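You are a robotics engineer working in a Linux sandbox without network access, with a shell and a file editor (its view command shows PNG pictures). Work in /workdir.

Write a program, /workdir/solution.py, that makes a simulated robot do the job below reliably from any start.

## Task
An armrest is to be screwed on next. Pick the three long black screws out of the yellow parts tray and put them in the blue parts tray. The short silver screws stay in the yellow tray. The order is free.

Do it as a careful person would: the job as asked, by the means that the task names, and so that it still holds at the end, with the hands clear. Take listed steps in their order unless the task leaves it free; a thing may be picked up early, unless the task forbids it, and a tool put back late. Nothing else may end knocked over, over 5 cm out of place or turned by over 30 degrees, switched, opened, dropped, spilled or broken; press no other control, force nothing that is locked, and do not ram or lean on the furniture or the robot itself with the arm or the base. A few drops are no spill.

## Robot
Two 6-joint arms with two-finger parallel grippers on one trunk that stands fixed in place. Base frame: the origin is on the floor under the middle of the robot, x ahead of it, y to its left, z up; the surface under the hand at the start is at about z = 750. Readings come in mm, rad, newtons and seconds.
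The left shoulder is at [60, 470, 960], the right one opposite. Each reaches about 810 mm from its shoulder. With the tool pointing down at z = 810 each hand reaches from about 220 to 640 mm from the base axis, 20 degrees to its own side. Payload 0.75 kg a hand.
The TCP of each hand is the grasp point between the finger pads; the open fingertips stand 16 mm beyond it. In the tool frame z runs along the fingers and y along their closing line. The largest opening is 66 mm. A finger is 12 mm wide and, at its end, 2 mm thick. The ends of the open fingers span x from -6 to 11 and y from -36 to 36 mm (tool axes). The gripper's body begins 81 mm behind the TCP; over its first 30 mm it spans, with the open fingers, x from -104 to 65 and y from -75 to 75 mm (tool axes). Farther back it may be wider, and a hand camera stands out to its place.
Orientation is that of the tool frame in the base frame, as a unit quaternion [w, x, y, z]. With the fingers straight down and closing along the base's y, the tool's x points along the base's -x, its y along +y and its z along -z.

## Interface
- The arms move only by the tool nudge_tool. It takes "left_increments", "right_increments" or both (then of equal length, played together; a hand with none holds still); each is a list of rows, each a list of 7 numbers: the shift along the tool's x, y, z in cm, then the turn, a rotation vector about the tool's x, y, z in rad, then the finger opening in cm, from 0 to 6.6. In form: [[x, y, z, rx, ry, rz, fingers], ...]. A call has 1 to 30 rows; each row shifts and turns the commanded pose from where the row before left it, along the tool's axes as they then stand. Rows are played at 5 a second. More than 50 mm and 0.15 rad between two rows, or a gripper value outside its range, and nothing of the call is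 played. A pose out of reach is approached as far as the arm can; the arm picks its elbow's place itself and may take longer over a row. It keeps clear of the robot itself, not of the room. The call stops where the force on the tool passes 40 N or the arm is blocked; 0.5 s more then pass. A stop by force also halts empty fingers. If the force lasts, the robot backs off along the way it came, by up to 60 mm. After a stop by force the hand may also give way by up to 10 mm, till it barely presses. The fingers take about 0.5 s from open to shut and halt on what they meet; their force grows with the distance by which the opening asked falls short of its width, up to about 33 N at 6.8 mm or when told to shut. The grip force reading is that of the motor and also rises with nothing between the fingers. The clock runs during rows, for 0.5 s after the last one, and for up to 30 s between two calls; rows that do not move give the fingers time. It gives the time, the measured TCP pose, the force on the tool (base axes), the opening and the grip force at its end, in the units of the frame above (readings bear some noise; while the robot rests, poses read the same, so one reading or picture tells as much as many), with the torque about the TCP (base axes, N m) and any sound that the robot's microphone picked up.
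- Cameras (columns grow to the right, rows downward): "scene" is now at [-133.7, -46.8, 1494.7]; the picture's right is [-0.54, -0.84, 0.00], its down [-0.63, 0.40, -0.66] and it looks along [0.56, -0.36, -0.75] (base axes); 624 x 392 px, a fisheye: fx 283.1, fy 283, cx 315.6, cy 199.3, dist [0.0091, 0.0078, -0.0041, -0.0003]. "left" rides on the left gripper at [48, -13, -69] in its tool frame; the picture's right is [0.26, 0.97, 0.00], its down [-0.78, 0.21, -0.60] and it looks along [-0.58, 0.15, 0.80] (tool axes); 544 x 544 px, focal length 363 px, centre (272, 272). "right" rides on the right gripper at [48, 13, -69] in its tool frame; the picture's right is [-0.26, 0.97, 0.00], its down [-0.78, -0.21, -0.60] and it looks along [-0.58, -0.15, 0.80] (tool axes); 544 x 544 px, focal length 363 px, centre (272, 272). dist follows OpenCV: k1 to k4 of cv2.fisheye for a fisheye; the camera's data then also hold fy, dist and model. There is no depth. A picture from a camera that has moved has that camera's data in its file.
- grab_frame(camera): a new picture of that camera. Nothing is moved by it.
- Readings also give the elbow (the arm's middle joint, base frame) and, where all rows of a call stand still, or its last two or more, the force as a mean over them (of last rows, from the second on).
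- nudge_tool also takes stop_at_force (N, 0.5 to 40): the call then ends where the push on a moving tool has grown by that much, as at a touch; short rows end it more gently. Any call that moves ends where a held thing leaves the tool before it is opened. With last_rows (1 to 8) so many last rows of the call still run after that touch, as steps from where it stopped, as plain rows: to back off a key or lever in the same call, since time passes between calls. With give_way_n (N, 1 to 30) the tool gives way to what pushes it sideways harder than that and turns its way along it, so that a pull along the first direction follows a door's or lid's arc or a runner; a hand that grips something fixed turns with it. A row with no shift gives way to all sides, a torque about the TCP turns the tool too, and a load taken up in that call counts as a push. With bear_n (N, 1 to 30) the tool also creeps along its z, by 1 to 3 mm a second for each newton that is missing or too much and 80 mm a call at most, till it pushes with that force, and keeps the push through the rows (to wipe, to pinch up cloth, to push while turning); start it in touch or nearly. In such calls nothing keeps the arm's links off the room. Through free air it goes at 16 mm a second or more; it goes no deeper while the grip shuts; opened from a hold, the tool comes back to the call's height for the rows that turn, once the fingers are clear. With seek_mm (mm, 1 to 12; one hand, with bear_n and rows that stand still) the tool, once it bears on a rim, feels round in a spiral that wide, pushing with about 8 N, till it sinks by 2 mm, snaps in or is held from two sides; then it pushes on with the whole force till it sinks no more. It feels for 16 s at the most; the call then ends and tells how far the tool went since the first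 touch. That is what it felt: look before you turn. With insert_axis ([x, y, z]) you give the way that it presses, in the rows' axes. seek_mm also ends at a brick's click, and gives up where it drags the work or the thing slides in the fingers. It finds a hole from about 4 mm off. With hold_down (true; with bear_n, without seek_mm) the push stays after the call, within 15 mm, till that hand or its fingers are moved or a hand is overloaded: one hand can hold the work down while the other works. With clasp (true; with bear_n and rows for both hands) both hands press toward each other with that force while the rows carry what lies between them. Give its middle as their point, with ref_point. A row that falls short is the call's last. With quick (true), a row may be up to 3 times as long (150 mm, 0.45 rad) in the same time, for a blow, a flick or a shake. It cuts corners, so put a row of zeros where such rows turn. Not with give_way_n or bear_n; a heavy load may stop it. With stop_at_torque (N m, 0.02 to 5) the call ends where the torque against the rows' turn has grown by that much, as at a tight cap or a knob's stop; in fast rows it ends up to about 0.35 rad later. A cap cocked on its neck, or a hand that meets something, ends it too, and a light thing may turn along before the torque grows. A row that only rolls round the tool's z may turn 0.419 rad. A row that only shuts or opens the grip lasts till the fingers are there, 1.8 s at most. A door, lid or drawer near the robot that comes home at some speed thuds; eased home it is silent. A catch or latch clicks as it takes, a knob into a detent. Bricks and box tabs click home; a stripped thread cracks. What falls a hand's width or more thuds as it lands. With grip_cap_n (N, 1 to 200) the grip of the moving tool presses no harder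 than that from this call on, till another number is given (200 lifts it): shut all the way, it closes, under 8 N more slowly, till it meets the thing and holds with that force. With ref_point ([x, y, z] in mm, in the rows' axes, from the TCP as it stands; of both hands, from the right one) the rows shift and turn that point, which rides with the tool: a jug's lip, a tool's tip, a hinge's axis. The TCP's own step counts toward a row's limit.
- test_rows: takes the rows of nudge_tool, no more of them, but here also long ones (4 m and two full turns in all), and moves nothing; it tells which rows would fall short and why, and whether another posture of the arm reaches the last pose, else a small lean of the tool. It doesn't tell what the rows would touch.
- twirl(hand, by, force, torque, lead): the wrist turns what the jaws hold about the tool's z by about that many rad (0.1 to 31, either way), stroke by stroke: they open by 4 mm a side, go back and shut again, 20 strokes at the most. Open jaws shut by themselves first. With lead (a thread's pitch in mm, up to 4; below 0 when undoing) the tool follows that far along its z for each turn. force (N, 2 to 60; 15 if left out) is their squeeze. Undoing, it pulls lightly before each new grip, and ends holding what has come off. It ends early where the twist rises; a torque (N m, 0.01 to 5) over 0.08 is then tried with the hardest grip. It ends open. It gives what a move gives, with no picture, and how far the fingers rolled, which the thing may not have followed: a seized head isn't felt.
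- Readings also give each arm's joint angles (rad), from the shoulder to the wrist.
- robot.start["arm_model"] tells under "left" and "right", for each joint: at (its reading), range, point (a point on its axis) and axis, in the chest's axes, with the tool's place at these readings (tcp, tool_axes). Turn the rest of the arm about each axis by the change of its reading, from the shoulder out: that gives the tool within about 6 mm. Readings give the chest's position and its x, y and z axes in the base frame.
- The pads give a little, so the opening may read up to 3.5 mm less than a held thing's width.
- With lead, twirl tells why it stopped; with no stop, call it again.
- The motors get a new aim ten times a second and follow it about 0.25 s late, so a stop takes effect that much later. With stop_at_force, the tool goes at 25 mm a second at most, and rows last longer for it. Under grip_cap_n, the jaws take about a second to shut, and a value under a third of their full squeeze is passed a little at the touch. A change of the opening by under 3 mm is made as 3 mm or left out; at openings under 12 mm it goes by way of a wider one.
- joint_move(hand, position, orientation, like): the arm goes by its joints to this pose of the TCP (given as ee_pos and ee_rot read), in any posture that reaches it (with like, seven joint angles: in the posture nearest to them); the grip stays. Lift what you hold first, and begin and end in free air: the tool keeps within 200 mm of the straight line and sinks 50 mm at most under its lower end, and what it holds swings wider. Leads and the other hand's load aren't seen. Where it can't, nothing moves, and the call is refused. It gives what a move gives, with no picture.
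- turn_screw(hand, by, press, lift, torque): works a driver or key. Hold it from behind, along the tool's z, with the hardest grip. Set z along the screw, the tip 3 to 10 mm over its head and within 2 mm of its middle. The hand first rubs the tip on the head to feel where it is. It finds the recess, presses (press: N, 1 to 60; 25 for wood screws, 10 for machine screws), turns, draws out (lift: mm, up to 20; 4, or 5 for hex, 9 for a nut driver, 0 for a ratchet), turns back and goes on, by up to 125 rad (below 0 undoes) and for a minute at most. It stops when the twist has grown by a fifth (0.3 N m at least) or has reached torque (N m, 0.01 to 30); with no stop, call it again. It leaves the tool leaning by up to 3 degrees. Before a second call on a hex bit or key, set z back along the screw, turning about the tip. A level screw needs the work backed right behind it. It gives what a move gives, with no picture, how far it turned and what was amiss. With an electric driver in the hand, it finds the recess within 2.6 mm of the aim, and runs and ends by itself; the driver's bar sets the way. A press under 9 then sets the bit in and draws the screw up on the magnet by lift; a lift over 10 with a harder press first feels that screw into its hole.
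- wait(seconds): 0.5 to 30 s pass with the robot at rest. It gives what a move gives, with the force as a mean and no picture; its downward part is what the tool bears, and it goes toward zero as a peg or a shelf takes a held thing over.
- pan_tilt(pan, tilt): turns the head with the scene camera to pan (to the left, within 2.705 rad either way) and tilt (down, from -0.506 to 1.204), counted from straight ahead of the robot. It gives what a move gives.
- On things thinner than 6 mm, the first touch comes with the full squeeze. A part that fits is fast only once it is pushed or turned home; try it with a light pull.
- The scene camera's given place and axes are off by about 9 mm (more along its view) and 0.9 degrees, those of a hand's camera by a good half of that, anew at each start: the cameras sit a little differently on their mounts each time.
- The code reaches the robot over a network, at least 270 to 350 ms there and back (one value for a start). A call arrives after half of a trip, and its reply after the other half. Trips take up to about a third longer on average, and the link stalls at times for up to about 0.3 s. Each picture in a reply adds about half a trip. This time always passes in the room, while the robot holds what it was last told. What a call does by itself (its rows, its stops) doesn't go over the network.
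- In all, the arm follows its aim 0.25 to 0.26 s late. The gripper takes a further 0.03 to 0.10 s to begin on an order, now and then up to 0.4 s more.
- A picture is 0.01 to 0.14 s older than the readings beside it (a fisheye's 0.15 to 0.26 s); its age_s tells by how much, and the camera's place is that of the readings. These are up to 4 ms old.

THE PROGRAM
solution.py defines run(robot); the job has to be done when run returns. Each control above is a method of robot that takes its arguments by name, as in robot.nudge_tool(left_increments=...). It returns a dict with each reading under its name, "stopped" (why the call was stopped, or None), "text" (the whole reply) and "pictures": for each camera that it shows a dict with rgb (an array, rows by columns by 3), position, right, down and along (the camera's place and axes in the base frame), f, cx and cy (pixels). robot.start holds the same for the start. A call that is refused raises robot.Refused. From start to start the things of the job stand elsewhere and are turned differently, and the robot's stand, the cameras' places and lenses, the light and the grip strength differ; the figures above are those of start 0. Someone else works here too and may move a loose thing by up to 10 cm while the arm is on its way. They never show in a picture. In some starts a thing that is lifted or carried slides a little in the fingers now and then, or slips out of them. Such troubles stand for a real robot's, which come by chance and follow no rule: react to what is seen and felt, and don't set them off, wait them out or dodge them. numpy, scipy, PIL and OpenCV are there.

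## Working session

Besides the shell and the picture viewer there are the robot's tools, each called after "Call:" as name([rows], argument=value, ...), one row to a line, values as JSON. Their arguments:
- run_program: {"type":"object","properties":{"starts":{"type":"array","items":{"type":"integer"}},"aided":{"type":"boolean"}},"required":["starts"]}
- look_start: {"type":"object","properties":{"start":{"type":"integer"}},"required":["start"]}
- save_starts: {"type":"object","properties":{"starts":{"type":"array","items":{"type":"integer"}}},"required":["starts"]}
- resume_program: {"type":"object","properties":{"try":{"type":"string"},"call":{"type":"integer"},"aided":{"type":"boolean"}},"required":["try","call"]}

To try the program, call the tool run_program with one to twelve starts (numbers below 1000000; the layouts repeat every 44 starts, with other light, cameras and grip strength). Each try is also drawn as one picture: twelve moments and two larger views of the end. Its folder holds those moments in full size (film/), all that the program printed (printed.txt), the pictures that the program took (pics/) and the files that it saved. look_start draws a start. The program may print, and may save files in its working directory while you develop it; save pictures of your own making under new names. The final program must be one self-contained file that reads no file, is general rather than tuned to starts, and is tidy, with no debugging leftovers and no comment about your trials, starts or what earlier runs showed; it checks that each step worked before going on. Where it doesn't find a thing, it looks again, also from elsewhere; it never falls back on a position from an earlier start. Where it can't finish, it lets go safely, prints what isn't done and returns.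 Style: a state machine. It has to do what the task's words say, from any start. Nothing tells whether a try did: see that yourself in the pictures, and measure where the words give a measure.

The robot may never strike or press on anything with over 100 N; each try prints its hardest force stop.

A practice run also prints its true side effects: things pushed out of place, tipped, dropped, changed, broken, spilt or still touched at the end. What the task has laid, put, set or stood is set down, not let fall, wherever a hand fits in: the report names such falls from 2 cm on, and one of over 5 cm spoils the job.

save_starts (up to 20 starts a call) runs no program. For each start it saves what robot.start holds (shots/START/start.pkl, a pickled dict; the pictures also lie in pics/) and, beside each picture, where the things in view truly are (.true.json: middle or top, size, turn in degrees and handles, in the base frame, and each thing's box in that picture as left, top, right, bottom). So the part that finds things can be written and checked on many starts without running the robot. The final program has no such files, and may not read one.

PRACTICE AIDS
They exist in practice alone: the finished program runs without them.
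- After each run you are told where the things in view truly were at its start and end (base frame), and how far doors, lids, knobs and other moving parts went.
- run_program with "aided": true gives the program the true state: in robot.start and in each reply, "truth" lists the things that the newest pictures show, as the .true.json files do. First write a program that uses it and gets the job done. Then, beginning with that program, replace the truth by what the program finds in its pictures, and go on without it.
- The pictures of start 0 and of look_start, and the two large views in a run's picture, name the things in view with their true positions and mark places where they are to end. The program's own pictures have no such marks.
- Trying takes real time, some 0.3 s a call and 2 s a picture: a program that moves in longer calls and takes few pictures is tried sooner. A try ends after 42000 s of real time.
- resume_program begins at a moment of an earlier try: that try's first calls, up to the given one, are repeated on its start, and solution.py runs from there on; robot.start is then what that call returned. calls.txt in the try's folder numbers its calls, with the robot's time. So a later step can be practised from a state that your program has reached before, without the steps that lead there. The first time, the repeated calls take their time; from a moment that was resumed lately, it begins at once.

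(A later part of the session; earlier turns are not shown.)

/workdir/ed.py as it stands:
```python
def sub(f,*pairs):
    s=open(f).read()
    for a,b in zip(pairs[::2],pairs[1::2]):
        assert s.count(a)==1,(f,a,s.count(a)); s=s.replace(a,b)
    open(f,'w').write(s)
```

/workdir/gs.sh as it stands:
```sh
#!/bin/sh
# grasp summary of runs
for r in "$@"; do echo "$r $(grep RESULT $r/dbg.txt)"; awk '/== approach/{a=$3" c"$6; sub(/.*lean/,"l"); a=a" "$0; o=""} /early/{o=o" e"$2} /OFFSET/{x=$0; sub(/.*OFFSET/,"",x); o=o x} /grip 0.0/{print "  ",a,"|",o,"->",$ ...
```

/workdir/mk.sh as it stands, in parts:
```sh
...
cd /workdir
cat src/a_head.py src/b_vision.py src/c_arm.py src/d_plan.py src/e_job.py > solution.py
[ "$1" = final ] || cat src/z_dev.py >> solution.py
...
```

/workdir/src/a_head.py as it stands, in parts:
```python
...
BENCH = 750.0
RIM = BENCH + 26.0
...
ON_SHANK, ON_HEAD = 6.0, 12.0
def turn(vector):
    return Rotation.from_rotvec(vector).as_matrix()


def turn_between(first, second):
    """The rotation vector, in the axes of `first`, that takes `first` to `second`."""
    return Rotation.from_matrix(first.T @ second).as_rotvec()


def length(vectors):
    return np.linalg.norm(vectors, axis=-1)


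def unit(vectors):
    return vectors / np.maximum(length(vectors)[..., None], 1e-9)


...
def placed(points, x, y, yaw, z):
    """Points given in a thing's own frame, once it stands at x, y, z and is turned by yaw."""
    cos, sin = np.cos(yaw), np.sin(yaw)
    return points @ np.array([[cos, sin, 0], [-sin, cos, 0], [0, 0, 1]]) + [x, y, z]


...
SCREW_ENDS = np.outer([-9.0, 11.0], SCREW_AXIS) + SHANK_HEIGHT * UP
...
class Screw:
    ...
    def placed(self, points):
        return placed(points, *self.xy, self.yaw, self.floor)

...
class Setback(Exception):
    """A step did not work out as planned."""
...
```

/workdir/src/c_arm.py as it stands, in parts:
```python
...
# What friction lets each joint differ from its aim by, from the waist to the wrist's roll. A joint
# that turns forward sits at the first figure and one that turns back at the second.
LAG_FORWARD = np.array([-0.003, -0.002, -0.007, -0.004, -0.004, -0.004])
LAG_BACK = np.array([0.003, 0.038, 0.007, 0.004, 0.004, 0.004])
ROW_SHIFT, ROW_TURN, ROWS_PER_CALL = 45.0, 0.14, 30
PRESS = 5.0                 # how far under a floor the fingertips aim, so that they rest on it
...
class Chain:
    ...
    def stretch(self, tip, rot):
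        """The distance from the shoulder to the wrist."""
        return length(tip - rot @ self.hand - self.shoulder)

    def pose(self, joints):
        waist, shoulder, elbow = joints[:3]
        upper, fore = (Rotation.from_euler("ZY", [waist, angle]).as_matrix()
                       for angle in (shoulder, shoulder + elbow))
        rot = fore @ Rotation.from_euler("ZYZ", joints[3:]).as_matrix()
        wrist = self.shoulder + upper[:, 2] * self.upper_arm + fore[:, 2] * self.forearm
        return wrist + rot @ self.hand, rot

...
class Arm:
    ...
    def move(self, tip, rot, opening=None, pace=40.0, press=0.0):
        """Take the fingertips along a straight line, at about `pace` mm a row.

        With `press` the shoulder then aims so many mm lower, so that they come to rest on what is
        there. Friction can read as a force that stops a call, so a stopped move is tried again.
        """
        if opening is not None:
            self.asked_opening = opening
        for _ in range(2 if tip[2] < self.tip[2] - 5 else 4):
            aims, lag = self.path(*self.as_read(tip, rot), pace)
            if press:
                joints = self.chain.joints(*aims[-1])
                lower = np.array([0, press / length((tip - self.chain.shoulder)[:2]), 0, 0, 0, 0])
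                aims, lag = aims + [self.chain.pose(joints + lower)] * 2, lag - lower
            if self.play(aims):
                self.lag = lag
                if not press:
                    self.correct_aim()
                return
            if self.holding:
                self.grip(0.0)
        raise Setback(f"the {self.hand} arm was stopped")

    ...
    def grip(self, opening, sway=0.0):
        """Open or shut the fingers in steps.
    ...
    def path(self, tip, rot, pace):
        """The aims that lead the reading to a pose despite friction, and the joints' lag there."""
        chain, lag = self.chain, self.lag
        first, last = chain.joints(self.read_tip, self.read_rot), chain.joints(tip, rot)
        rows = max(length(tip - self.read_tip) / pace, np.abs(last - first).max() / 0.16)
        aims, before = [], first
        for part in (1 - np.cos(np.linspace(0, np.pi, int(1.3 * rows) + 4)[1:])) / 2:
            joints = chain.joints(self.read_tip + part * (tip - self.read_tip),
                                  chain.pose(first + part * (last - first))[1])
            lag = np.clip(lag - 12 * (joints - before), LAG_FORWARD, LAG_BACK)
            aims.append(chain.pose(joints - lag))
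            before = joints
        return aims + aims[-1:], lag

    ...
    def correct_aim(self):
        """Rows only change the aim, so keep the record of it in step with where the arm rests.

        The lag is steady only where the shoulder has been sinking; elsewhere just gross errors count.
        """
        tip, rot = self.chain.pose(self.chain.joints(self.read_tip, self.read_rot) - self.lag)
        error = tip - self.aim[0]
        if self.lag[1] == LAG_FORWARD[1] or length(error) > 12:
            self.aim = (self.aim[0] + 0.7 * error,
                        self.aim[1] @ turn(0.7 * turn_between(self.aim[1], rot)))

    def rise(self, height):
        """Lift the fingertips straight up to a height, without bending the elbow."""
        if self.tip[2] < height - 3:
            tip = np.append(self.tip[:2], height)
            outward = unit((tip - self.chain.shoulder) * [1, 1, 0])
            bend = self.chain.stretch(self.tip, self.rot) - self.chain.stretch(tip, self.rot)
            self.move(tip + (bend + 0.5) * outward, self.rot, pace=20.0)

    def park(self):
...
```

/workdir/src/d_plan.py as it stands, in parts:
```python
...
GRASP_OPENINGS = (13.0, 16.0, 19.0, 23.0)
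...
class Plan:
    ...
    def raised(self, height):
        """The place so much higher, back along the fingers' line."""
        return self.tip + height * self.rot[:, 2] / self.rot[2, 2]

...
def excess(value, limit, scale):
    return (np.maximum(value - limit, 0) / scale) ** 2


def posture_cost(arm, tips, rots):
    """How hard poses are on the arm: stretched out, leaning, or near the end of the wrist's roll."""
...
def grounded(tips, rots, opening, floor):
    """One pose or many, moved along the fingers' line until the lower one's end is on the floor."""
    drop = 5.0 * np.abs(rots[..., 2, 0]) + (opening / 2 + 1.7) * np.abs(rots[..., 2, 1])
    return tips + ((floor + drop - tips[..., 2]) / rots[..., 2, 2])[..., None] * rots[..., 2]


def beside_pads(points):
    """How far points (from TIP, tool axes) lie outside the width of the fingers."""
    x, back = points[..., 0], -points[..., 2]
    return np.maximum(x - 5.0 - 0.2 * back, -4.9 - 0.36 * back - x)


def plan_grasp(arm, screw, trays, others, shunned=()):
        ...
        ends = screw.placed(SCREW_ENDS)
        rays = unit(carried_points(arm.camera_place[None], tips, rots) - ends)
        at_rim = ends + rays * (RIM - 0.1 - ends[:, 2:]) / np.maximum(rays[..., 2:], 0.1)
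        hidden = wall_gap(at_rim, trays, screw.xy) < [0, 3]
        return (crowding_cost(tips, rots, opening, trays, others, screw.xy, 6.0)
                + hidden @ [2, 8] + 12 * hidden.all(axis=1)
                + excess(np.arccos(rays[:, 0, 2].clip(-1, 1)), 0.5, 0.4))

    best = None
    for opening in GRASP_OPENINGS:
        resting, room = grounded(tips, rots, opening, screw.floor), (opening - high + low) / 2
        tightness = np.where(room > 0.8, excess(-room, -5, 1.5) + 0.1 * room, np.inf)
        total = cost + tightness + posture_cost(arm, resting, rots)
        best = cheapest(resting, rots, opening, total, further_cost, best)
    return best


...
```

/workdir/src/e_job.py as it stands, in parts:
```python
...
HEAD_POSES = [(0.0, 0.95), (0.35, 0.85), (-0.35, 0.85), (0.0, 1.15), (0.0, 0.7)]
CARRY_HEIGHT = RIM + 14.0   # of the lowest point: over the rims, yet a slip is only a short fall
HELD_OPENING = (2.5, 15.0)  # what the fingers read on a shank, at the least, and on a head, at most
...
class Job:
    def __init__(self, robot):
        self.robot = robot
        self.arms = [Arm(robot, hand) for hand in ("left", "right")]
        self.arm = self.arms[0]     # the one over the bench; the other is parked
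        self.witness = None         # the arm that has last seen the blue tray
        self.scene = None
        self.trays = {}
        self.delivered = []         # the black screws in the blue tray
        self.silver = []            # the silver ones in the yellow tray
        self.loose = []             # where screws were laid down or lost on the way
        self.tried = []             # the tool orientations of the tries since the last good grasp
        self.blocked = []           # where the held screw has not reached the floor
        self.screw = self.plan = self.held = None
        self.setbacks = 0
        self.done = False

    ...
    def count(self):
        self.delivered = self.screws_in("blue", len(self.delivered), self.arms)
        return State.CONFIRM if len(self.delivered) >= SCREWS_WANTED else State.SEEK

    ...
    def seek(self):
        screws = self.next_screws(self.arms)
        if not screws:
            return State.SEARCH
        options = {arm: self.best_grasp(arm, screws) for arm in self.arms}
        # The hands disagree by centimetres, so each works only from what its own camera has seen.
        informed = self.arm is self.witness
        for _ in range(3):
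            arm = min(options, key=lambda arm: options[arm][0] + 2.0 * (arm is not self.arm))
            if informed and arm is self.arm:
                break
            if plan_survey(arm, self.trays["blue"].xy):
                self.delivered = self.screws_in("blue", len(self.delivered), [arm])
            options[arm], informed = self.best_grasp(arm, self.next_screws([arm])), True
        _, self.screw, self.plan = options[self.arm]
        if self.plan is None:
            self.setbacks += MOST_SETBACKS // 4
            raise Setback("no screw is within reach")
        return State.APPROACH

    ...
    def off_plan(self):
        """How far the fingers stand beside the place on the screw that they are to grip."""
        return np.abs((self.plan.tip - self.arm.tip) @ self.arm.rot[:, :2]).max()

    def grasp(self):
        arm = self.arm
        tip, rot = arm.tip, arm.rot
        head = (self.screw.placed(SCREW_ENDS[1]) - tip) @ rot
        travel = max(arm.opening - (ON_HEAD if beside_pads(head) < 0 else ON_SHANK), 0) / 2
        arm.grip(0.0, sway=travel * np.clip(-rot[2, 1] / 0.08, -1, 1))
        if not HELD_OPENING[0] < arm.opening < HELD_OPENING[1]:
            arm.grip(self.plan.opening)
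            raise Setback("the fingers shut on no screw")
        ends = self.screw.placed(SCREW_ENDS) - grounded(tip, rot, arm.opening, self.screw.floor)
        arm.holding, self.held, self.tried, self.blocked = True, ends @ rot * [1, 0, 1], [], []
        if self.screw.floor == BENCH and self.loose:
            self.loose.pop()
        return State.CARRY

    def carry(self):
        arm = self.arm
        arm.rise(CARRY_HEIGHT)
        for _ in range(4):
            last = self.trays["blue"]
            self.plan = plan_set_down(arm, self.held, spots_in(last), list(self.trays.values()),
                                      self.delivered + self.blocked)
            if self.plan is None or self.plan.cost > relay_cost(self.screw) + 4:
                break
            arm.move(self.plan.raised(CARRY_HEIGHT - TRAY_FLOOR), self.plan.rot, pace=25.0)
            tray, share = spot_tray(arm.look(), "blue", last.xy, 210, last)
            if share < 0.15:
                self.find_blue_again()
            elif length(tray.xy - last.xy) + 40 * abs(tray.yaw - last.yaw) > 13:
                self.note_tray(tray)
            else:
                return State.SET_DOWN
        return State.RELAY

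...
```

```bash
cd /workdir && cat > e2.py <<'EOF'
from ed import sub
f='src/c_arm.py'
sub(f,'''# that turns forward sits at the first figure and one that turns back at the second.
LAG_FORWARD = np.array([-0.003, -0.002, -0.007, -0.004, -0.004, -0.004])
LAG_BACK = np.array([0.003, 0.038, 0.007, 0.004, 0.004, 0.004])
''','''# that turns forward sits at the first figure and one that turns back at the second. The shoulder
# turns back to lift the arm, and then lags the more the farther out the wrist is.
LAG_FORWARD = np.array([-0.003, -0.002, -0.007, -0.004, -0.004, -0.004])
LAG_BACK = np.array([0.003, 0.0, 0.007, 0.004, 0.004, 0.004])
LIFTING_LAG = 8e-5          # for each mm of that distance
SHOULDER = np.eye(6)[1]
''',
'''    def pose(self, joints):''','''    def lever(self, joints):
        """The level distance from the shoulder to the wrist."""
        return self.upper_arm * np.sin(joints[1]) + self.forearm * np.sin(joints[1] + joints[2])

    def pose(self, joints):''',
'''                lower = np.array([0, press / length((tip - self.chain.shoulder)[:2]), 0, 0, 0, 0])
''','''                lower = SHOULDER * press / length((tip - self.chain.shoulder)[:2])
''',
'''        aims, before = [], first
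''','''        aims, before, lifting = [], first, max(LIFTING_LAG, lag[1] / chain.lever(first))
''',
'''            lag = np.clip(lag - 12 * (joints - before), LAG_FORWARD, LAG_BACK)
''','''            lag = np.clip(lag - 12 * (joints - before), LAG_FORWARD,
                          LAG_BACK + SHOULDER * lifting * chain.lever(joints))
''',
'''        The lag is steady only where the shoulder has been sinking; elsewhere just gross errors count.
        """
        tip, rot = self.chain.pose(self.chain.joints(self.read_tip, self.read_rot) - self.lag)
        error = tip - self.aim[0]
        if self.lag[1] == LAG_FORWARD[1] or length(error) > 12:
            self.aim = (self.aim[0] + 0.7 * error,
                        self.aim[1] @ turn(0.7 * turn_between(self.aim[1], rot)))
''','''        The lag is steady only where the shoulder has been sinking; elsewhere just gross errors count,
        and the rest is put down to the shoulder's friction.
        """
        joints = self.chain.joints(self.read_tip, self.read_rot)
        tip, rot = self.chain.pose(joints - self.lag)
        error = tip - self.aim[0]
        if self.lag[1] == LAG_FORWARD[1] or length(error) > 12:
            self.aim = (self.aim[0] + 0.7 * error,
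                        self.aim[1] @ turn(0.7 * turn_between(self.aim[1], rot)))
        else:
            self.lag[1] = joints[1] - self.chain.joints(*self.aim)[1]
''',
'''        if self.tip[2] < height - 3:
            tip = np.append(self.tip[:2], height)
            outward = unit((tip - self.chain.shoulder) * [1, 1, 0])
            bend = self.chain.stretch(self.tip, self.rot) - self.chain.stretch(tip, self.rot)
            self.move(tip + (bend + 0.5) * outward, self.rot, pace=20.0)
''','''        for _ in range(3):
            if self.tip[2] > height - 3:
                break
            tip = np.append(self.tip[:2], height)
            outward = unit((tip - self.chain.shoulder) * [1, 1, 0])
            bend = self.chain.stretch(self.tip, self.rot) - self.chain.stretch(tip, self.rot)
            self.move(tip + (bend + 0.5) * outward, self.rot, pace=20.0)
''')
f='src/d_plan.py'
sub(f,'''    best = None
    for opening in GRASP_OPENINGS:
        resting, room = grounded(tips, rots, opening, screw.floor), (opening - high + low) / 2
        tightness = np.where(room > 0.8, excess(-room, -5, 1.5) + 0.1 * room, np.inf)
        total = cost + tightness + posture_cost(arm, resting, rots)
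''','''    best, slope = None, rots[:, 2, 1] / -rots[:, 2, 2]
    for opening in GRASP_OPENINGS:
        # The upper one of two slanting fingers would pass over a screw that is far from the lower one.
        room = (opening - high + low) / 2
        shift = np.maximum(room - np.maximum(2.2 / (np.abs(slope) + 0.01), 2.5), 0)
        resting = grounded(tips + (shift * np.sign(slope))[:, None] * rots[:, :, 1], rots, opening,
                           screw.floor)
        caught = depth - ((tips - resting) * rots[:, :, 2]).sum(axis=1)
        fit = (excess(shift - room, -5, 2.1) + excess(-shift - room, -5, 2.1) + 0.1 * room
               + excess(-caught, -1.8, 0.8))
        total = cost + np.where(room > 0.8, fit, np.inf) + posture_cost(arm, resting, rots)
''')
f='src/e_job.py'
sub(f,'''CARRY_HEIGHT = RIM + 14.0   #''','''CARRY_HEIGHT = RIM + 19.0   #''',
'''        """How far the fingers stand beside the place on the screw that they are to grip."""
        return np.abs((self.plan.tip - self.arm.tip) @ self.arm.rot[:, :2]).max()
''','''        """How far the fingers stand beside their place; sideways it counts more if they slant."""
        along, across, _ = np.abs((self.plan.tip - self.arm.tip) @ self.arm.rot)
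        return max(along, across, 3.2 * across * abs(self.arm.rot[2, 1]))
''',
'''        tip, rot = arm.tip, arm.rot
        head = (self.screw.placed(SCREW_ENDS[1]) - tip) @ rot
        travel = max(arm.opening - (ON_HEAD if beside_pads(head) < 0 else ON_SHANK), 0) / 2
        arm.grip(0.0, sway=travel * np.clip(-rot[2, 1] / 0.08, -1, 1))
        if not HELD_OPENING[0] < arm.opening < HELD_OPENING[1]:
            arm.grip(self.plan.opening)
            raise Setback("the fingers shut on no screw")
        ends = self.screw.placed(SCREW_ENDS) - grounded(tip, rot, arm.opening, self.screw.floor)
        arm.holding, self.held, self.tried, self.blocked = True, ends @ rot * [1, 0, 1], [], []
''','''        tip, rot, ends = arm.tip, arm.rot, self.screw.placed(SCREW_ENDS)
        width = ON_HEAD if beside_pads((ends[1] - tip) @ rot) < 0 else ON_SHANK
        sway = max(arm.opening - width, 0) / 2 * np.clip(-rot[2, 1] / 0.08, -1, 1)
        arm.grip(0.0, sway)
        if not HELD_OPENING[0] < arm.opening < HELD_OPENING[1]:
            arm.grip(self.plan.opening, -sway)
            raise Setback("the fingers shut on no screw")
        centred = tip + (ends.mean(axis=0) - tip) @ rot[:, 1] * rot[:, 1]
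        self.held = (ends - grounded(centred, rot, arm.opening, self.screw.floor)) @ rot * [1, 0, 1]
        arm.holding, self.tried, self.blocked = True, [], []
''',
'''        arm = self.arm
        arm.rise(CARRY_HEIGHT)
        for _ in range(4):''','''        arm = self.arm
        arm.rise(CARRY_HEIGHT + 8)
        for _ in range(4):''',
'''        arm.rise(CARRY_HEIGHT)
        arm.move(self.plan.raised(CARRY_HEIGHT - BENCH)''','''        arm.rise(CARRY_HEIGHT + 8)
        arm.move(self.plan.raised(CARRY_HEIGHT - BENCH)''')
EOF
python e2.py && ./mk.sh && cat tp2.py | head -40
```

```text
1482 solution.py
exec(open('tp.py').read().split("if __name__")[0])
mode=sys.argv[1]
rng=np.random.default_rng(int(sys.argv[2]) if len(sys.argv)>2 else 0)
out=[]
for s in range(44):
    rb=Rb();rb.start=pickle.load(open(f'shots/{s}/start.pkl','rb'));arms=[Arm(rb,h) for h in('left','right')]
    Y,B=layout(s)
    if mode=='std':
        sc=[Screw(placed(np.array([x,y,0]),*Y.xy,Y.yaw,0)[:2],Y.yaw+np.radians(a),TRAY_FLOOR) for x,y,a in((-42.5,21.6,353),(-42,-21.6,40),(-2,11.5,87))]
        c=[min([p.cost for a in arms for p in [plan_grasp(a,x,[Y,B],[y for y in sc if y is not x])] if p]+[99]) for x in sc]
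        out.append(f'{s}:'+'/'.join(f'{x:.0f}' for x in c))
    else:
        for k in range(3):
            while 1:
                l=rng.uniform(-1,1,2)*TRAY_HALF;ya=rng.uniform(0,6.28)
                x=Screw(placed(np.append(l,0),*Y.xy,Y.yaw,0)[:2],Y.yaw+ya,TRAY_FLOOR)
                g=wall_gap(x.placed(SCREW_SURFACE),[Y],Y.xy).min()
                if 0<g and (mode=='any' or g<1):break
            c=min([p.cost for a in arms for p in [plan_grasp(a,x,[Y,B],[])] if p]+[99])
            out.append(c)
            if c>25: print(s,Y.xy,np.degrees(Y.yaw),l,np.degrees(ya).round(),f'{g:.1f} {c:.0f}')
print(' '.join(out) if mode=='std' else np.percentile(out,[10,25,50,75,90]))
```

```bash
cd /workdir && (python tp2.py std & python tp2.py any 1; wait)
```

```text
0:2/2/1 1:4/4/4 2:7/9/4 3:5/5/6 4:3/4/2 5:7/9/4 6:2/2/2 7:1/1/1 8:3/3/3 9:1/1/1 10:7/10/12 11:1/1/1 12:5/5/6 13:1/1/1 14:5/4/5 15:7/9/4 16:1/1/1 17:5/4/4 18:1/1/1 19:7/9/4 20:1/2/2 21:6/5/6 22:8/9/3 23:6/10/10 24:2/3/2 25:1/2/1 26:6/6/7 27:5/5/5 28:3/3/2 29:5/5/6 30:1/2/1 31:2/3/2 32:1/1/1 33:7/9/4 34:7/9/4 35:2/2/1 36:1/1/1 37:5/5/6 38:1/1/1 39:5/4/4 40:8/10/4 41:6/9/3 42:7/9/4 43:4/4/3
3 [608.  85.] -45.0 [-43.6 -12.5] 114.0 5.6 99
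6 [507.  30.] -45.0 [-50.7 -29.7] 102.0 0.5 99
37 [613.  90.] -45.0 [38.9 39.1] 352.0 0.7 99
[ 1.1  1.8  3.6  6.1 10. ]
```

Call:
run_program(starts=[14,17,18,20,21,22,23,24,25,26,27,28])

```text
start 14: the program ran to its end; ended at 383 s after 146 calls; force stops 0; side effects: none; picture: runs/012_start14/film.png
truly, at the start (base frame, mm): parts tray middle [400.0, -184.0, 763.0], turned -111.0 degrees; short screw middle [604.0, 27.0, 759.0], turned -138.0 degrees; parts tray middle [587.0, 64.0, 763.0], turned -45.0 degrees
truly, at the end (base frame, mm): long screw middle [385.0, -200.0, 759.0], turned -165.0 degrees; parts tray middle [394.0, -183.0, 763.0], turned -111.0 degrees; long screw middle [414.0, -190.0, 759.0], turned -160.0 degrees
truly, parts that move: spares drawer slides from 0 (shut) to 360 (open) mm: 0 at the start, 0 to 0 on the way, 0 at the end; third swivel hood of the base turns from 0 (shut) to 360 (open) degrees: -0 at the start, -0 to -0 on the way, -0 at the end; third twin wheel of the base turns from 0 (shut) to 360 (open) degrees: 0 at the start, 0 to 0 on the way, 0 at the end; fourth swivel hood of the base turns from 0 (shut) to 360 (open) degrees: -0 at the start, -0 to -0 on the way, -0 at the end; fourth twin wheel of the base turns from 0 (shut) to 360 (open) degrees: 0 at the start, 0 to 0 on the way, 0 at the end; fifth swivel hood of the base turns from 0 (shut) to 360 (open) degrees: -0 at the start, -0 to -0 on the way, -0 at the end; fifth twin wheel of the base turns from 0 (shut) to 360 (open) degrees: -0 at the start, -0 to -0 on the way, -0 at the end
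RESULT done True setbacks 0 t 382.5

start 17: the program ran to its end; ended at 242 s after 91 calls; force stops 0; side effects: none; picture: runs/012_start17/film.png
truly, at the start (base frame, mm): long screw middle [547.0, 84.0, 759.0], turned -108.0 degrees; parts tray middle [418.0, -155.0, 763.0], turned -158.0 degrees; long screw middle [517.0, 53.0, 759.0], turned -61.0 degrees; long screw middle [569.0, 49.0, 759.0], turned -14.0 degrees; parts tray middle [562.0, 39.0, 763.0], turned -45.0 degrees; short screw middle [579.0, 3.0, 759.0], turned -138.0 degrees; short screw middle [604.0, 25.0, 759.0], turned 175.0 degrees
truly, at the end (base frame, mm): parts tray middle [419.0, -156.0, 763.0], turned -158.0 degrees
truly, parts that move: spares drawer slides from 0 (shut) to 360 (open) mm: 0 at the start, 0 to 0 on the way, 0 at the end; third swivel hood of the base turns from 0 (shut) to 360 (open) degrees: -0 at the start, -0 to -0 on the way, -0 at the end; third twin wheel of the base turns from 0 (shut) to 360 (open) degrees: 0 at the start, 0 to 0 on the way, 0 at the end; fifth swivel hood of the base turns from 0 (shut) to 360 (open) degrees: -0 at the start, -0 to -0 on the way, -0 at the end; fifth twin wheel of the base turns from 0 (shut) to 360 (open) degrees: -0 at the start, -0 to -0 on the way, -0 at the end
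RESULT done True setbacks 0 t 241.9

start 18: the program ran to its end; ended at 168 s after 72 calls; force stops 0; side effects: none; picture: runs/012_start18/film.png
truly, at the start (base frame, mm): long screw middle [443.0, 124.0, 759.0], turned -108.0 degrees; parts tray middle [344.0, -103.0, 763.0], turned -158.0 degrees; long screw middle [413.0, 94.0, 759.0], turned -61.0 degrees; parts tray middle [458.0, 79.0, 763.0], turned -45.0 degrees; short screw middle [500.0, 65.0, 759.0], turned 175.0 degrees; short screw middle [475.0, 43.0, 759.0], turned -138.0 degrees
truly, at the end (base frame, mm): parts tray middle [343.0, -102.0, 763.0], turned -159.0 degrees; parts tray middle [463.0, 79.0, 763.0], turned -45.0 degrees
truly, parts that move: spares drawer slides from 0 (shut) to 360 (open) mm: 0 at the start, 0 to 0 on the way, 0 at the end
RESULT done True setbacks 0 t 167.9

start 20: the program ran to its end; ended at 167 s after 69 calls; force stops 0; side effects: none; picture: runs/012_start20/film.png
truly, at the start (base frame, mm): parts tray middle [416.0, -31.0, 763.0], turned -92.0 degrees; long screw middle [489.0, 89.0, 759.0], turned -61.0 degrees; parts tray middle [534.0, 74.0, 763.0], turned -45.0 degrees
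truly, at the end (base frame, mm): parts tray middle [414.0, -26.0, 763.0], turned -92.0 degrees; long screw middle [414.0, -6.0, 759.0], turned -57.0 degrees
truly, parts that move: spares drawer slides from 0 (shut) to 360 (open) mm: 0 at the start, 0 to 0 on the way, 0 at the end; third swivel hood of the base turns from 0 (shut) to 360 (open) degrees: -0 at the start, -0 to -0 on the way, -0 at the end
RESULT done True setbacks 0 t 166.8

start 21: the program ran to its end; ended at 256 s after 104 calls; force stops 0; side effects: none; picture: runs/012_start21/film.png
truly, at the start (base frame, mm): long screw middle [559.0, 80.0, 759.0], turned -108.0 degrees; parts tray middle [487.0, -134.0, 763.0], turned -151.0 degrees; long screw middle [580.0, 44.0, 759.0], turned -14.0 degrees; short screw middle [590.0, -1.0, 759.0], turned -138.0 degrees; parts tray middle [573.0, 35.0, 763.0], turned -45.0 degrees
truly, at the end (base frame, mm): parts tray middle [486.0, -134.0, 763.0], turned -151.0 degrees; long screw middle [476.0, -164.0, 759.0], turned 36.0 degrees
truly, parts that move: spares drawer slides from 0 (shut) to 360 (open) mm: 0 at the start, 0 to 0 on the way, 0 at the end; third swivel hood of the base turns from 0 (shut) to 360 (open) degrees: -0 at the start, -0 to -0 on the way, -0 at the end; third twin wheel of the base turns from 0 (shut) to 360 (open) degrees: 0 at the start, 0 to 0 on the way, 0 at the end
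RESULT done True setbacks 0 t 256.0

start 22: the program ran to its end; ended at 168 s after 73 calls; force stops 0; side effects: none; picture: runs/012_start22/film.png
truly, at the start (base frame, mm): long screw middle [584.0, -16.0, 759.0], turned -108.0 degrees; parts tray middle [354.0, -103.0, 763.0], turned 5.0 degrees; long screw middle [554.0, -47.0, 759.0], turned -61.0 degrees; long screw middle [606.0, -52.0, 759.0], turned -14.0 degrees; parts tray middle [599.0, -62.0, 763.0], turned -45.0 degrees; short screw middle [616.0, -98.0, 759.0], turned -138.0 degrees; short screw middle [641.0, -75.0, 759.0], turned 175.0 degrees
truly, at the end (base frame, mm): long screw middle [338.0, -104.0, 759.0], turned 50.0 degrees; parts tray middle [356.0, -95.0, 763.0], turned 5.0 degrees; long screw middle [356.0, -69.0, 759.0], turned -113.0 degrees; long screw middle [378.0, -99.0, 759.0], turned 1.0 degrees
truly, parts that move: spares drawer slides from 0 (shut) to 360 (open) mm: 0 at the start, 0 to 0 on the way, 0 at the end; fifth swivel hood of the base turns from 0 (shut) to 360 (open) degrees: -0 at the start, -0 to -0 on the way, -0 at the end; fifth twin wheel of the base turns from 0 (shut) to 360 (open) degrees: -0 at the start, -0 to -0 on the way, -0 at the end; third swivel hood of the base turns from 0 (shut) to 360 (open) degrees: -0 at the start, -0 to -0 on the way, -0 at the end; third twin wheel of the base turns from 0 (shut) to 360 (open) degrees: 0 at the start, 0 to 0 on the way, 0 at the end; fourth swivel hood of the base turns from 0 (shut) to 360 (open) degrees: -0 at the start, -0 to -0 on the way, -0 at the end
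RESULT done True setbacks 0 t 168.1

start 23: the program ran to its end; ended at 241 s after 98 calls; force stops 0; side effects: none; picture: runs/012_start23/film.png
truly, at the start (base frame, mm): long screw middle [660.0, 197.0, 759.0], turned -108.0 degrees; parts tray middle [469.0, -98.0, 763.0], turned -113.0 degrees; long screw middle [630.0, 166.0, 759.0], turned -61.0 degrees; long screw middle [681.0, 161.0, 759.0], turned -14.0 degrees; parts tray middle [675.0, 151.0, 763.0], turned -45.0 degrees
truly, at the end (base frame, mm): parts tray middle [472.0, -99.0, 763.0], turned -113.0 degrees
truly, parts that move: spares drawer slides from 0 (shut) to 360 (open) mm: 0 at the start, 0 to 0 on the way, 0 at the end; third swivel hood of the base turns from 0 (shut) to 360 (open) degrees: -0 at the start, -0 to -0 on the way, -0 at the end; third twin wheel of the base turns from 0 (shut) to 360 (open) degrees: 0 at the start, 0 to 0 on the way, 0 at the end; fourth swivel hood of the base turns from 0 (shut) to 360 (open) degrees: -0 at the start, -0 to -0 on the way, -0 at the end; fourth twin wheel of the base turns from 0 (shut) to 360 (open) degrees: 0 at the start, 0 to 0 on the way, 0 at the end
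Setback: the fingers shut on no screw.
RESULT done True setbacks 1 t 240.9

start 24: the program ran to its end; ended at 170 s after 72 calls; force stops 0; side effects: none; picture: runs/012_start24/film.png
truly, at the start (base frame, mm): long screw middle [473.0, 24.0, 759.0], turned -108.0 degrees; parts tray middle [352.0, -160.0, 763.0], turned -131.0 degrees; long screw middle [443.0, -7.0, 759.0], turned -61.0 degrees; parts tray middle [488.0, -21.0, 763.0], turned -45.0 degrees; short screw middle [505.0, -57.0, 759.0], turned -138.0 degrees; short screw middle [530.0, -35.0, 759.0], turned 175.0 degrees
truly, at the end (base frame, mm): long screw middle [366.0, -157.0, 759.0], turned -92.0 degrees; parts tray middle [352.0, -162.0, 763.0], turned -132.0 degrees; long screw middle [332.0, -162.0, 759.0], turned -86.0 degrees; long screw middle [346.0, -187.0, 759.0], turned 111.0 degrees
truly, parts that move: spares drawer slides from 0 (shut) to 360 (open) mm: 0 at the start, 0 to 0 on the way, 0 at the end
RESULT done True setbacks 0 t 170.0

start 25: the program ran to its end; ended at 171 s after 72 calls; force stops 0; side effects: none; picture: runs/012_start25/film.png
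truly, at the start (base frame, mm): parts tray middle [330.0, -86.0, 763.0], turned 115.0 degrees; long screw middle [431.0, -33.0, 759.0], turned -61.0 degrees; long screw middle [483.0, -38.0, 759.0], turned -14.0 degrees; parts tray middle [476.0, -47.0, 763.0], turned -45.0 degrees; short screw middle [493.0, -84.0, 759.0], turned -138.0 degrees; short screw middle [518.0, -61.0, 759.0], turned 175.0 degrees
truly, at the end (base frame, mm): long screw middle [304.0, -81.0, 759.0], turned -69.0 degrees; parts tray middle [327.0, -87.0, 763.0], turned 115.0 degrees; long screw middle [325.0, -132.0, 759.0], turned 115.0 degrees; long screw middle [326.0, -82.0, 759.0], turned -19.0 degrees; short screw middle [486.0, -81.0, 759.0], turned -136.0 degrees
truly, parts that move: spares drawer slides from 0 (shut) to 360 (open) mm: 0 at the start, 0 to 0 on the way, 0 at the end
RESULT done True setbacks 0 t 171.1

start 26: the program ran to its end; ended at 154 s after 69 calls; force stops 0; side effects: none; picture: runs/012_start26/film.png
truly, at the start (base frame, mm): long screw middle [624.0, 161.0, 759.0], turned -108.0 degrees; parts tray middle [410.0, 48.0, 763.0], turned 63.0 degrees; long screw middle [594.0, 130.0, 759.0], turned -61.0 degrees; long screw middle [646.0, 125.0, 759.0], turned -14.0 degrees; short screw middle [656.0, 80.0, 759.0], turned -138.0 degrees; parts tray middle [639.0, 116.0, 763.0], turned -45.0 degrees
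truly, at the end (base frame, mm): parts tray middle [409.0, 48.0, 763.0], turned 63.0 degrees
truly, parts that move: spares drawer slides from 0 (shut) to 360 (open) mm: 0 at the start, 0 to 0 on the way, 0 at the end; third swivel hood of the base turns from 0 (shut) to 360 (open) degrees: -0 at the start, -0 to -0 on the way, -0 at the end; third twin wheel of the base turns from 0 (shut) to 360 (open) degrees: 0 at the start, 0 to 0 on the way, 0 at the end; fourth swivel hood of the base turns from 0 (shut) to 360 (open) degrees: -0 at the start, -0 to -0 on the way, -0 at the end; fourth twin wheel of the base turns from 0 (shut) to 360 (open) degrees: 0 at the start, 0 to 0 on the way, 0 at the end
RESULT done True setbacks 0 t 153.8

start 27: the program ran to its end; ended at 161 s after 70 calls; force stops 0; side effects: none; picture: runs/012_start27/film.png
truly, at the start (base frame, mm): long screw middle [579.0, 116.0, 759.0], turned -108.0 degrees; parts tray middle [380.0, -12.0, 763.0], turned 137.0 degrees; long screw middle [549.0, 85.0, 759.0], turned -61.0 degrees; long screw middle [601.0, 80.0, 759.0], turned -14.0 degrees; short screw middle [611.0, 35.0, 759.0], turned -138.0 degrees; parts tray middle [594.0, 71.0, 763.0], turned -45.0 degrees
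truly, at the end (base frame, mm): parts tray middle [381.0, -5.0, 763.0], turned 135.0 degrees
truly, parts that move: spares drawer slides from 0 (shut) to 360 (open) mm: 0 at the start, 0 to 0 on the way, 0 at the end; third swivel hood of the base turns from 0 (shut) to 360 (open) degrees: -0 at the start, -0 to -0 on the way, -0 at the end; third twin wheel of the base turns from 0 (shut) to 360 (open) degrees: 0 at the start, 0 to 0 on the way, 0 at the end; fourth swivel hood of the base turns from 0 (shut) to 360 (open) degrees: -0 at the start, -0 to -0 on the way, -0 at the end; fourth twin wheel of the base turns from 0 (shut) to 360 (open) degrees: 0 at the start, 0 to 0 on the way, 0 at the end
RESULT done True setbacks 0 t 160.7

start 28: the program ran to its end; ended at 176 s after 73 calls; force stops 0; side effects: none; picture: runs/012_start28/film.png
truly, at the start (base frame, mm): long screw middle [557.0, -60.0, 759.0], turned -108.0 degrees; parts tray middle [431.0, -194.0, 763.0], turned 53.0 degrees; long screw middle [527.0, -91.0, 759.0], turned -61.0 degrees; parts tray middle [572.0, -105.0, 763.0], turned -45.0 degrees
truly, at the end (base frame, mm): long screw middle [456.0, -192.0, 759.0], turned 54.0 degrees; parts tray middle [429.0, -195.0, 763.0], turned 52.0 degrees; long screw middle [392.0, -209.0, 759.0], turned -62.0 degrees; long screw middle [421.0, -193.0, 759.0], turned 8.0 degrees
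truly, parts that move: spares drawer slides from 0 (shut) to 360 (open) mm: 0 at the start, 0 to 0 on the way, 0 at the end; third swivel hood of the base turns from 0 (shut) to 360 (open) degrees: -0 at the start, -0 to -0 on the way, -0 at the end; third twin wheel of the base turns from 0 (shut) to 360 (open) degrees: 0 at the start, 0 to 0 on the way, 0 at the end; fourth swivel hood of the base turns from 0 (shut) to 360 (open) degrees: -0 at the start, -0 to -0 on the way, -0 at the end
RESULT done True setbacks 0 t 176.1
```

```bash
cd /workdir && ./gs.sh runs/012_* | grep -v "fit .* FAILED" | sed 's/runs\/012_//; s/RESULT done True//'; cat > ends.py <<'EOF'
# last two hand pictures (blue count, yellow confirm) of each try
import sys,glob,cv2,numpy as np,re
ims=[]
for run in sorted(sum((glob.glob(a) for a in sys.argv[1:]),[]),key=lambda r:[int(x) for x in re.findall(r'\d+',r)]):
    P=[p for p in sorted(glob.glob(run+'/pics/*.png')+glob.glob(run+'/pics/*.jpg')) if 'scene' not in p][-2:]
    im=np.hstack([cv2.resize(cv2.imread(p)[:380,40:500],(253,209),interpolation=cv2.INTER_AREA) for p in P])
    cv2.putText(im,run.split('start')[1],(3,200),0,.7,(0,0,255),2);ims.append(im)
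while len(ims)%3: ims.append(ims[0]*0)
cv2.imwrite('a.png',np.vstack([np.hstack(ims[i:i+3]) for i in range(0,len(ims),3)]))
EOF
ls runs/012_start14/pics | tail -4; python ends.py 'runs/012_*'
```

```text
start14  setbacks 0 t 382.5
 left c4.7 l24 b-24 D589 o19 s0 a-5 g16 | e0.3 [-1. -1.7 -0.4] -> 4.1
 left c5.2 l20 b3 D571 o23 s11 a-10 g4 | [ 2.3 -0.1 0.9] -> 10.8
 right c0.5 l4 b1 D500 o16 s-0 a0 g72 | e8.3 [ 1.3 1.3 -0.1] e1.5 [-0.9 0.5 0.2] -> 5.1
 left c5.3 l16 b-3 D577 o23 s11 a20 g3 | [ 0.1 0. -0.6] -> 10.8
 right c0.5 l4 b1 D482 o16 s-0 a0 g91 | e2.4 [ 0.5 -0.1 0.4] -> 4.9
start17  setbacks 0 t 241.9
 right c5.4 l40 b-0 D587 o19 s1 a-10 g5 | e0.6 [-0.4 -0.9 -1.7] -> 3.9
 left c6.0 l20 b8 D571 o23 s11 a-10 g6 | e3.4 [ 4.7 -0.5 -1.6] e1.9 [ 2.1 0.6 -0.6] -> 10.9
 left c8.6 l20 b-2 D564 o23 s11 a29 g3 | [ 3.4 0.2 -2.4] -> 10.5
start18  setbacks 0 t 167.9
 left c0.5 l4 b3 D543 o16 s-0 a0 g27 | e5.3 [ 1.9 -1.6 -0. ] -> 4.0
 left c1.0 l8 b7 D537 o23 s-0 a-8 g6 | e1.4 [0.2 0.5 0.4] -> 4.4
 left c1.6 l4 b3 D543 o23 s9 a10 g5 | e1.8 [-0.5 -0.5 0.2] -> 11.6
start20  setbacks 0 t 166.8
 left c1.8 l16 b-16 D560 o23 s-0 a-2 g21 | e1.6 [0.2 0.7 0.1] -> 4.2
 left c3.1 l8 b-2 D555 o23 s10 a19 g4 | [0.6 1. 0.1] -> 10.5
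 left c3.8 l16 b-9 D542 o23 s10 a19 g5 | e2.4 [-0.2 -0.1 0.4] -> 10.5
start21  setbacks 0 t 256.0
 left c5.8 l28 b-27 D581 o19 s0 a-6 g12 | e3.1 [ 1.9 -0.2 0.5] -> 5.0
 left c6.3 l20 b2 D573 o19 s11 a-10 g5 | [-0.7 -0. -1.2] -> 10.9
 left c7.0 l16 b-9 D586 o23 s11 a19 g3 | [ 0.9 1.3 -1.4] -> 10.9
 right c0.9 l8 b-5 D555 o16 s-0 a-1 g56 | e6.7 [ 0.8 4.1 -0.2] e1.4 [-0.4 0.8 -0.1] -> 4.0
start22  setbacks 0 t 168.1
 right c3.5 l40 b-2 D554 o19 s-3 a10 g6 | e2.6 [-0.3 1.1 -0.3] -> 4.3
 right c8.9 l36 b34 D579 o19 s1 a9 g8 | e1.7 [-1.8 0.7 -0.6] -> 4.0
 right c10.5 l24 b5 D572 o23 s11 a-29 g1 | [-0.3 -0. 0.9] -> 10.7
start23  setbacks 1 t 240.9
 left c7.6 l24 b7 D585 o23 s11 a-10 g6 | e3.2 [ 2.2 0.5 -0.9] -> 10.9
 left c10.5 l24 b-5 D581 o23 s11 a29 g3 | e-1.6 [ 1.1 -2.6 -3.4] -> 10.9
 left c11.7 l36 b-36 D584 o13 s0 a-5 g8 | e-1.3 [ 0.2 -2.6 -1.4] e-1.5 [-0.4 -3.5 -1.1] e-1.7 [ 1.2 -2.8 -1.9] -> 0.0
 ! Setback: the fingers shut on no screw.
 left c11.6 l36 b9 D584 o23 s10 a-30 g6 | e2.6 [ 0.7 -0.8 -0. ] -> 10.9
start24  setbacks 0 t 170.0
 right c1.5 l20 b2 D564 o16 s1 a0 g29 | e1.8 [-1.4 1.2 0.4] -> 4.3
 right c2.4 l24 b20 D570 o23 s0 a6 g10 | e-0.2 [-0.4 1.3 -1.5] -> 5.0
 right c3.0 l8 b6 D582 o23 s10 a-9 g4 | [ 0.1 0.3 -1.6] -> 11.2
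start25  setbacks 0 t 171.1
 right c1.0 l12 b1 D563 o16 s0 a0 g28 | e2.3 [ 2.2 -1.5 -0.6] -> 4.2
 right c1.4 l16 b13 D565 o23 s-0 a3 g8 | e0.8 [ 1.4 -0.8 -0.6] -> 4.6
 right c1.6 l4 b4 D571 o23 s9 a1 g5 | e-0.2 [ 0.6 -1.4 -1.5] -> 11.4
start26  setbacks 0 t 153.8
 left c5.7 l16 b-5 D584 o19 s11 a-0 g4 | [-0.9 1.9 -1.2] -> 11.6
 left c5.7 l16 b-4 D584 o23 s11 a19 g3 | [ 0.5 0.5 -1.3] -> 10.5
 left c5.8 l28 b-28 D582 o19 s0 a-6 g13 | e4.6 [ 2.5 -0.2 0.2] -> 9.5
start27  setbacks 0 t 160.7
 left c5.4 l20 b4 D574 o23 s11 a-10 g4 | [ 1.5 -0.4 0.1] -> 10.9
 left c5.2 l24 b24 D587 o19 s-0 a4 g17 | e-0.3 [ 0.2 2.3 -1. ] -> 4.2
 left c6.5 l12 b-5 D594 o23 s10 a19 g5 | e-1.3 [ 1.3 0.2 -3. ] -> 10.9
start28  setbacks 0 t 176.1
 right c2.1 l24 b-2 D553 o19 s1 a10 g21 | e3.1 [0.9 0.2 0.7] -> 4.2
 right c2.7 l24 b22 D567 o23 s0 a5 g9 | e2.5 [ 0.7 -0.1 0.3] -> 4.8
 right c3.3 l8 b5 D582 o23 s10 a-9 g5 | e-1.1 [-0.1 -1.6 -2.8] -> 10.9
178_right.json
178_right.png
181_right.json
181_right.png
```

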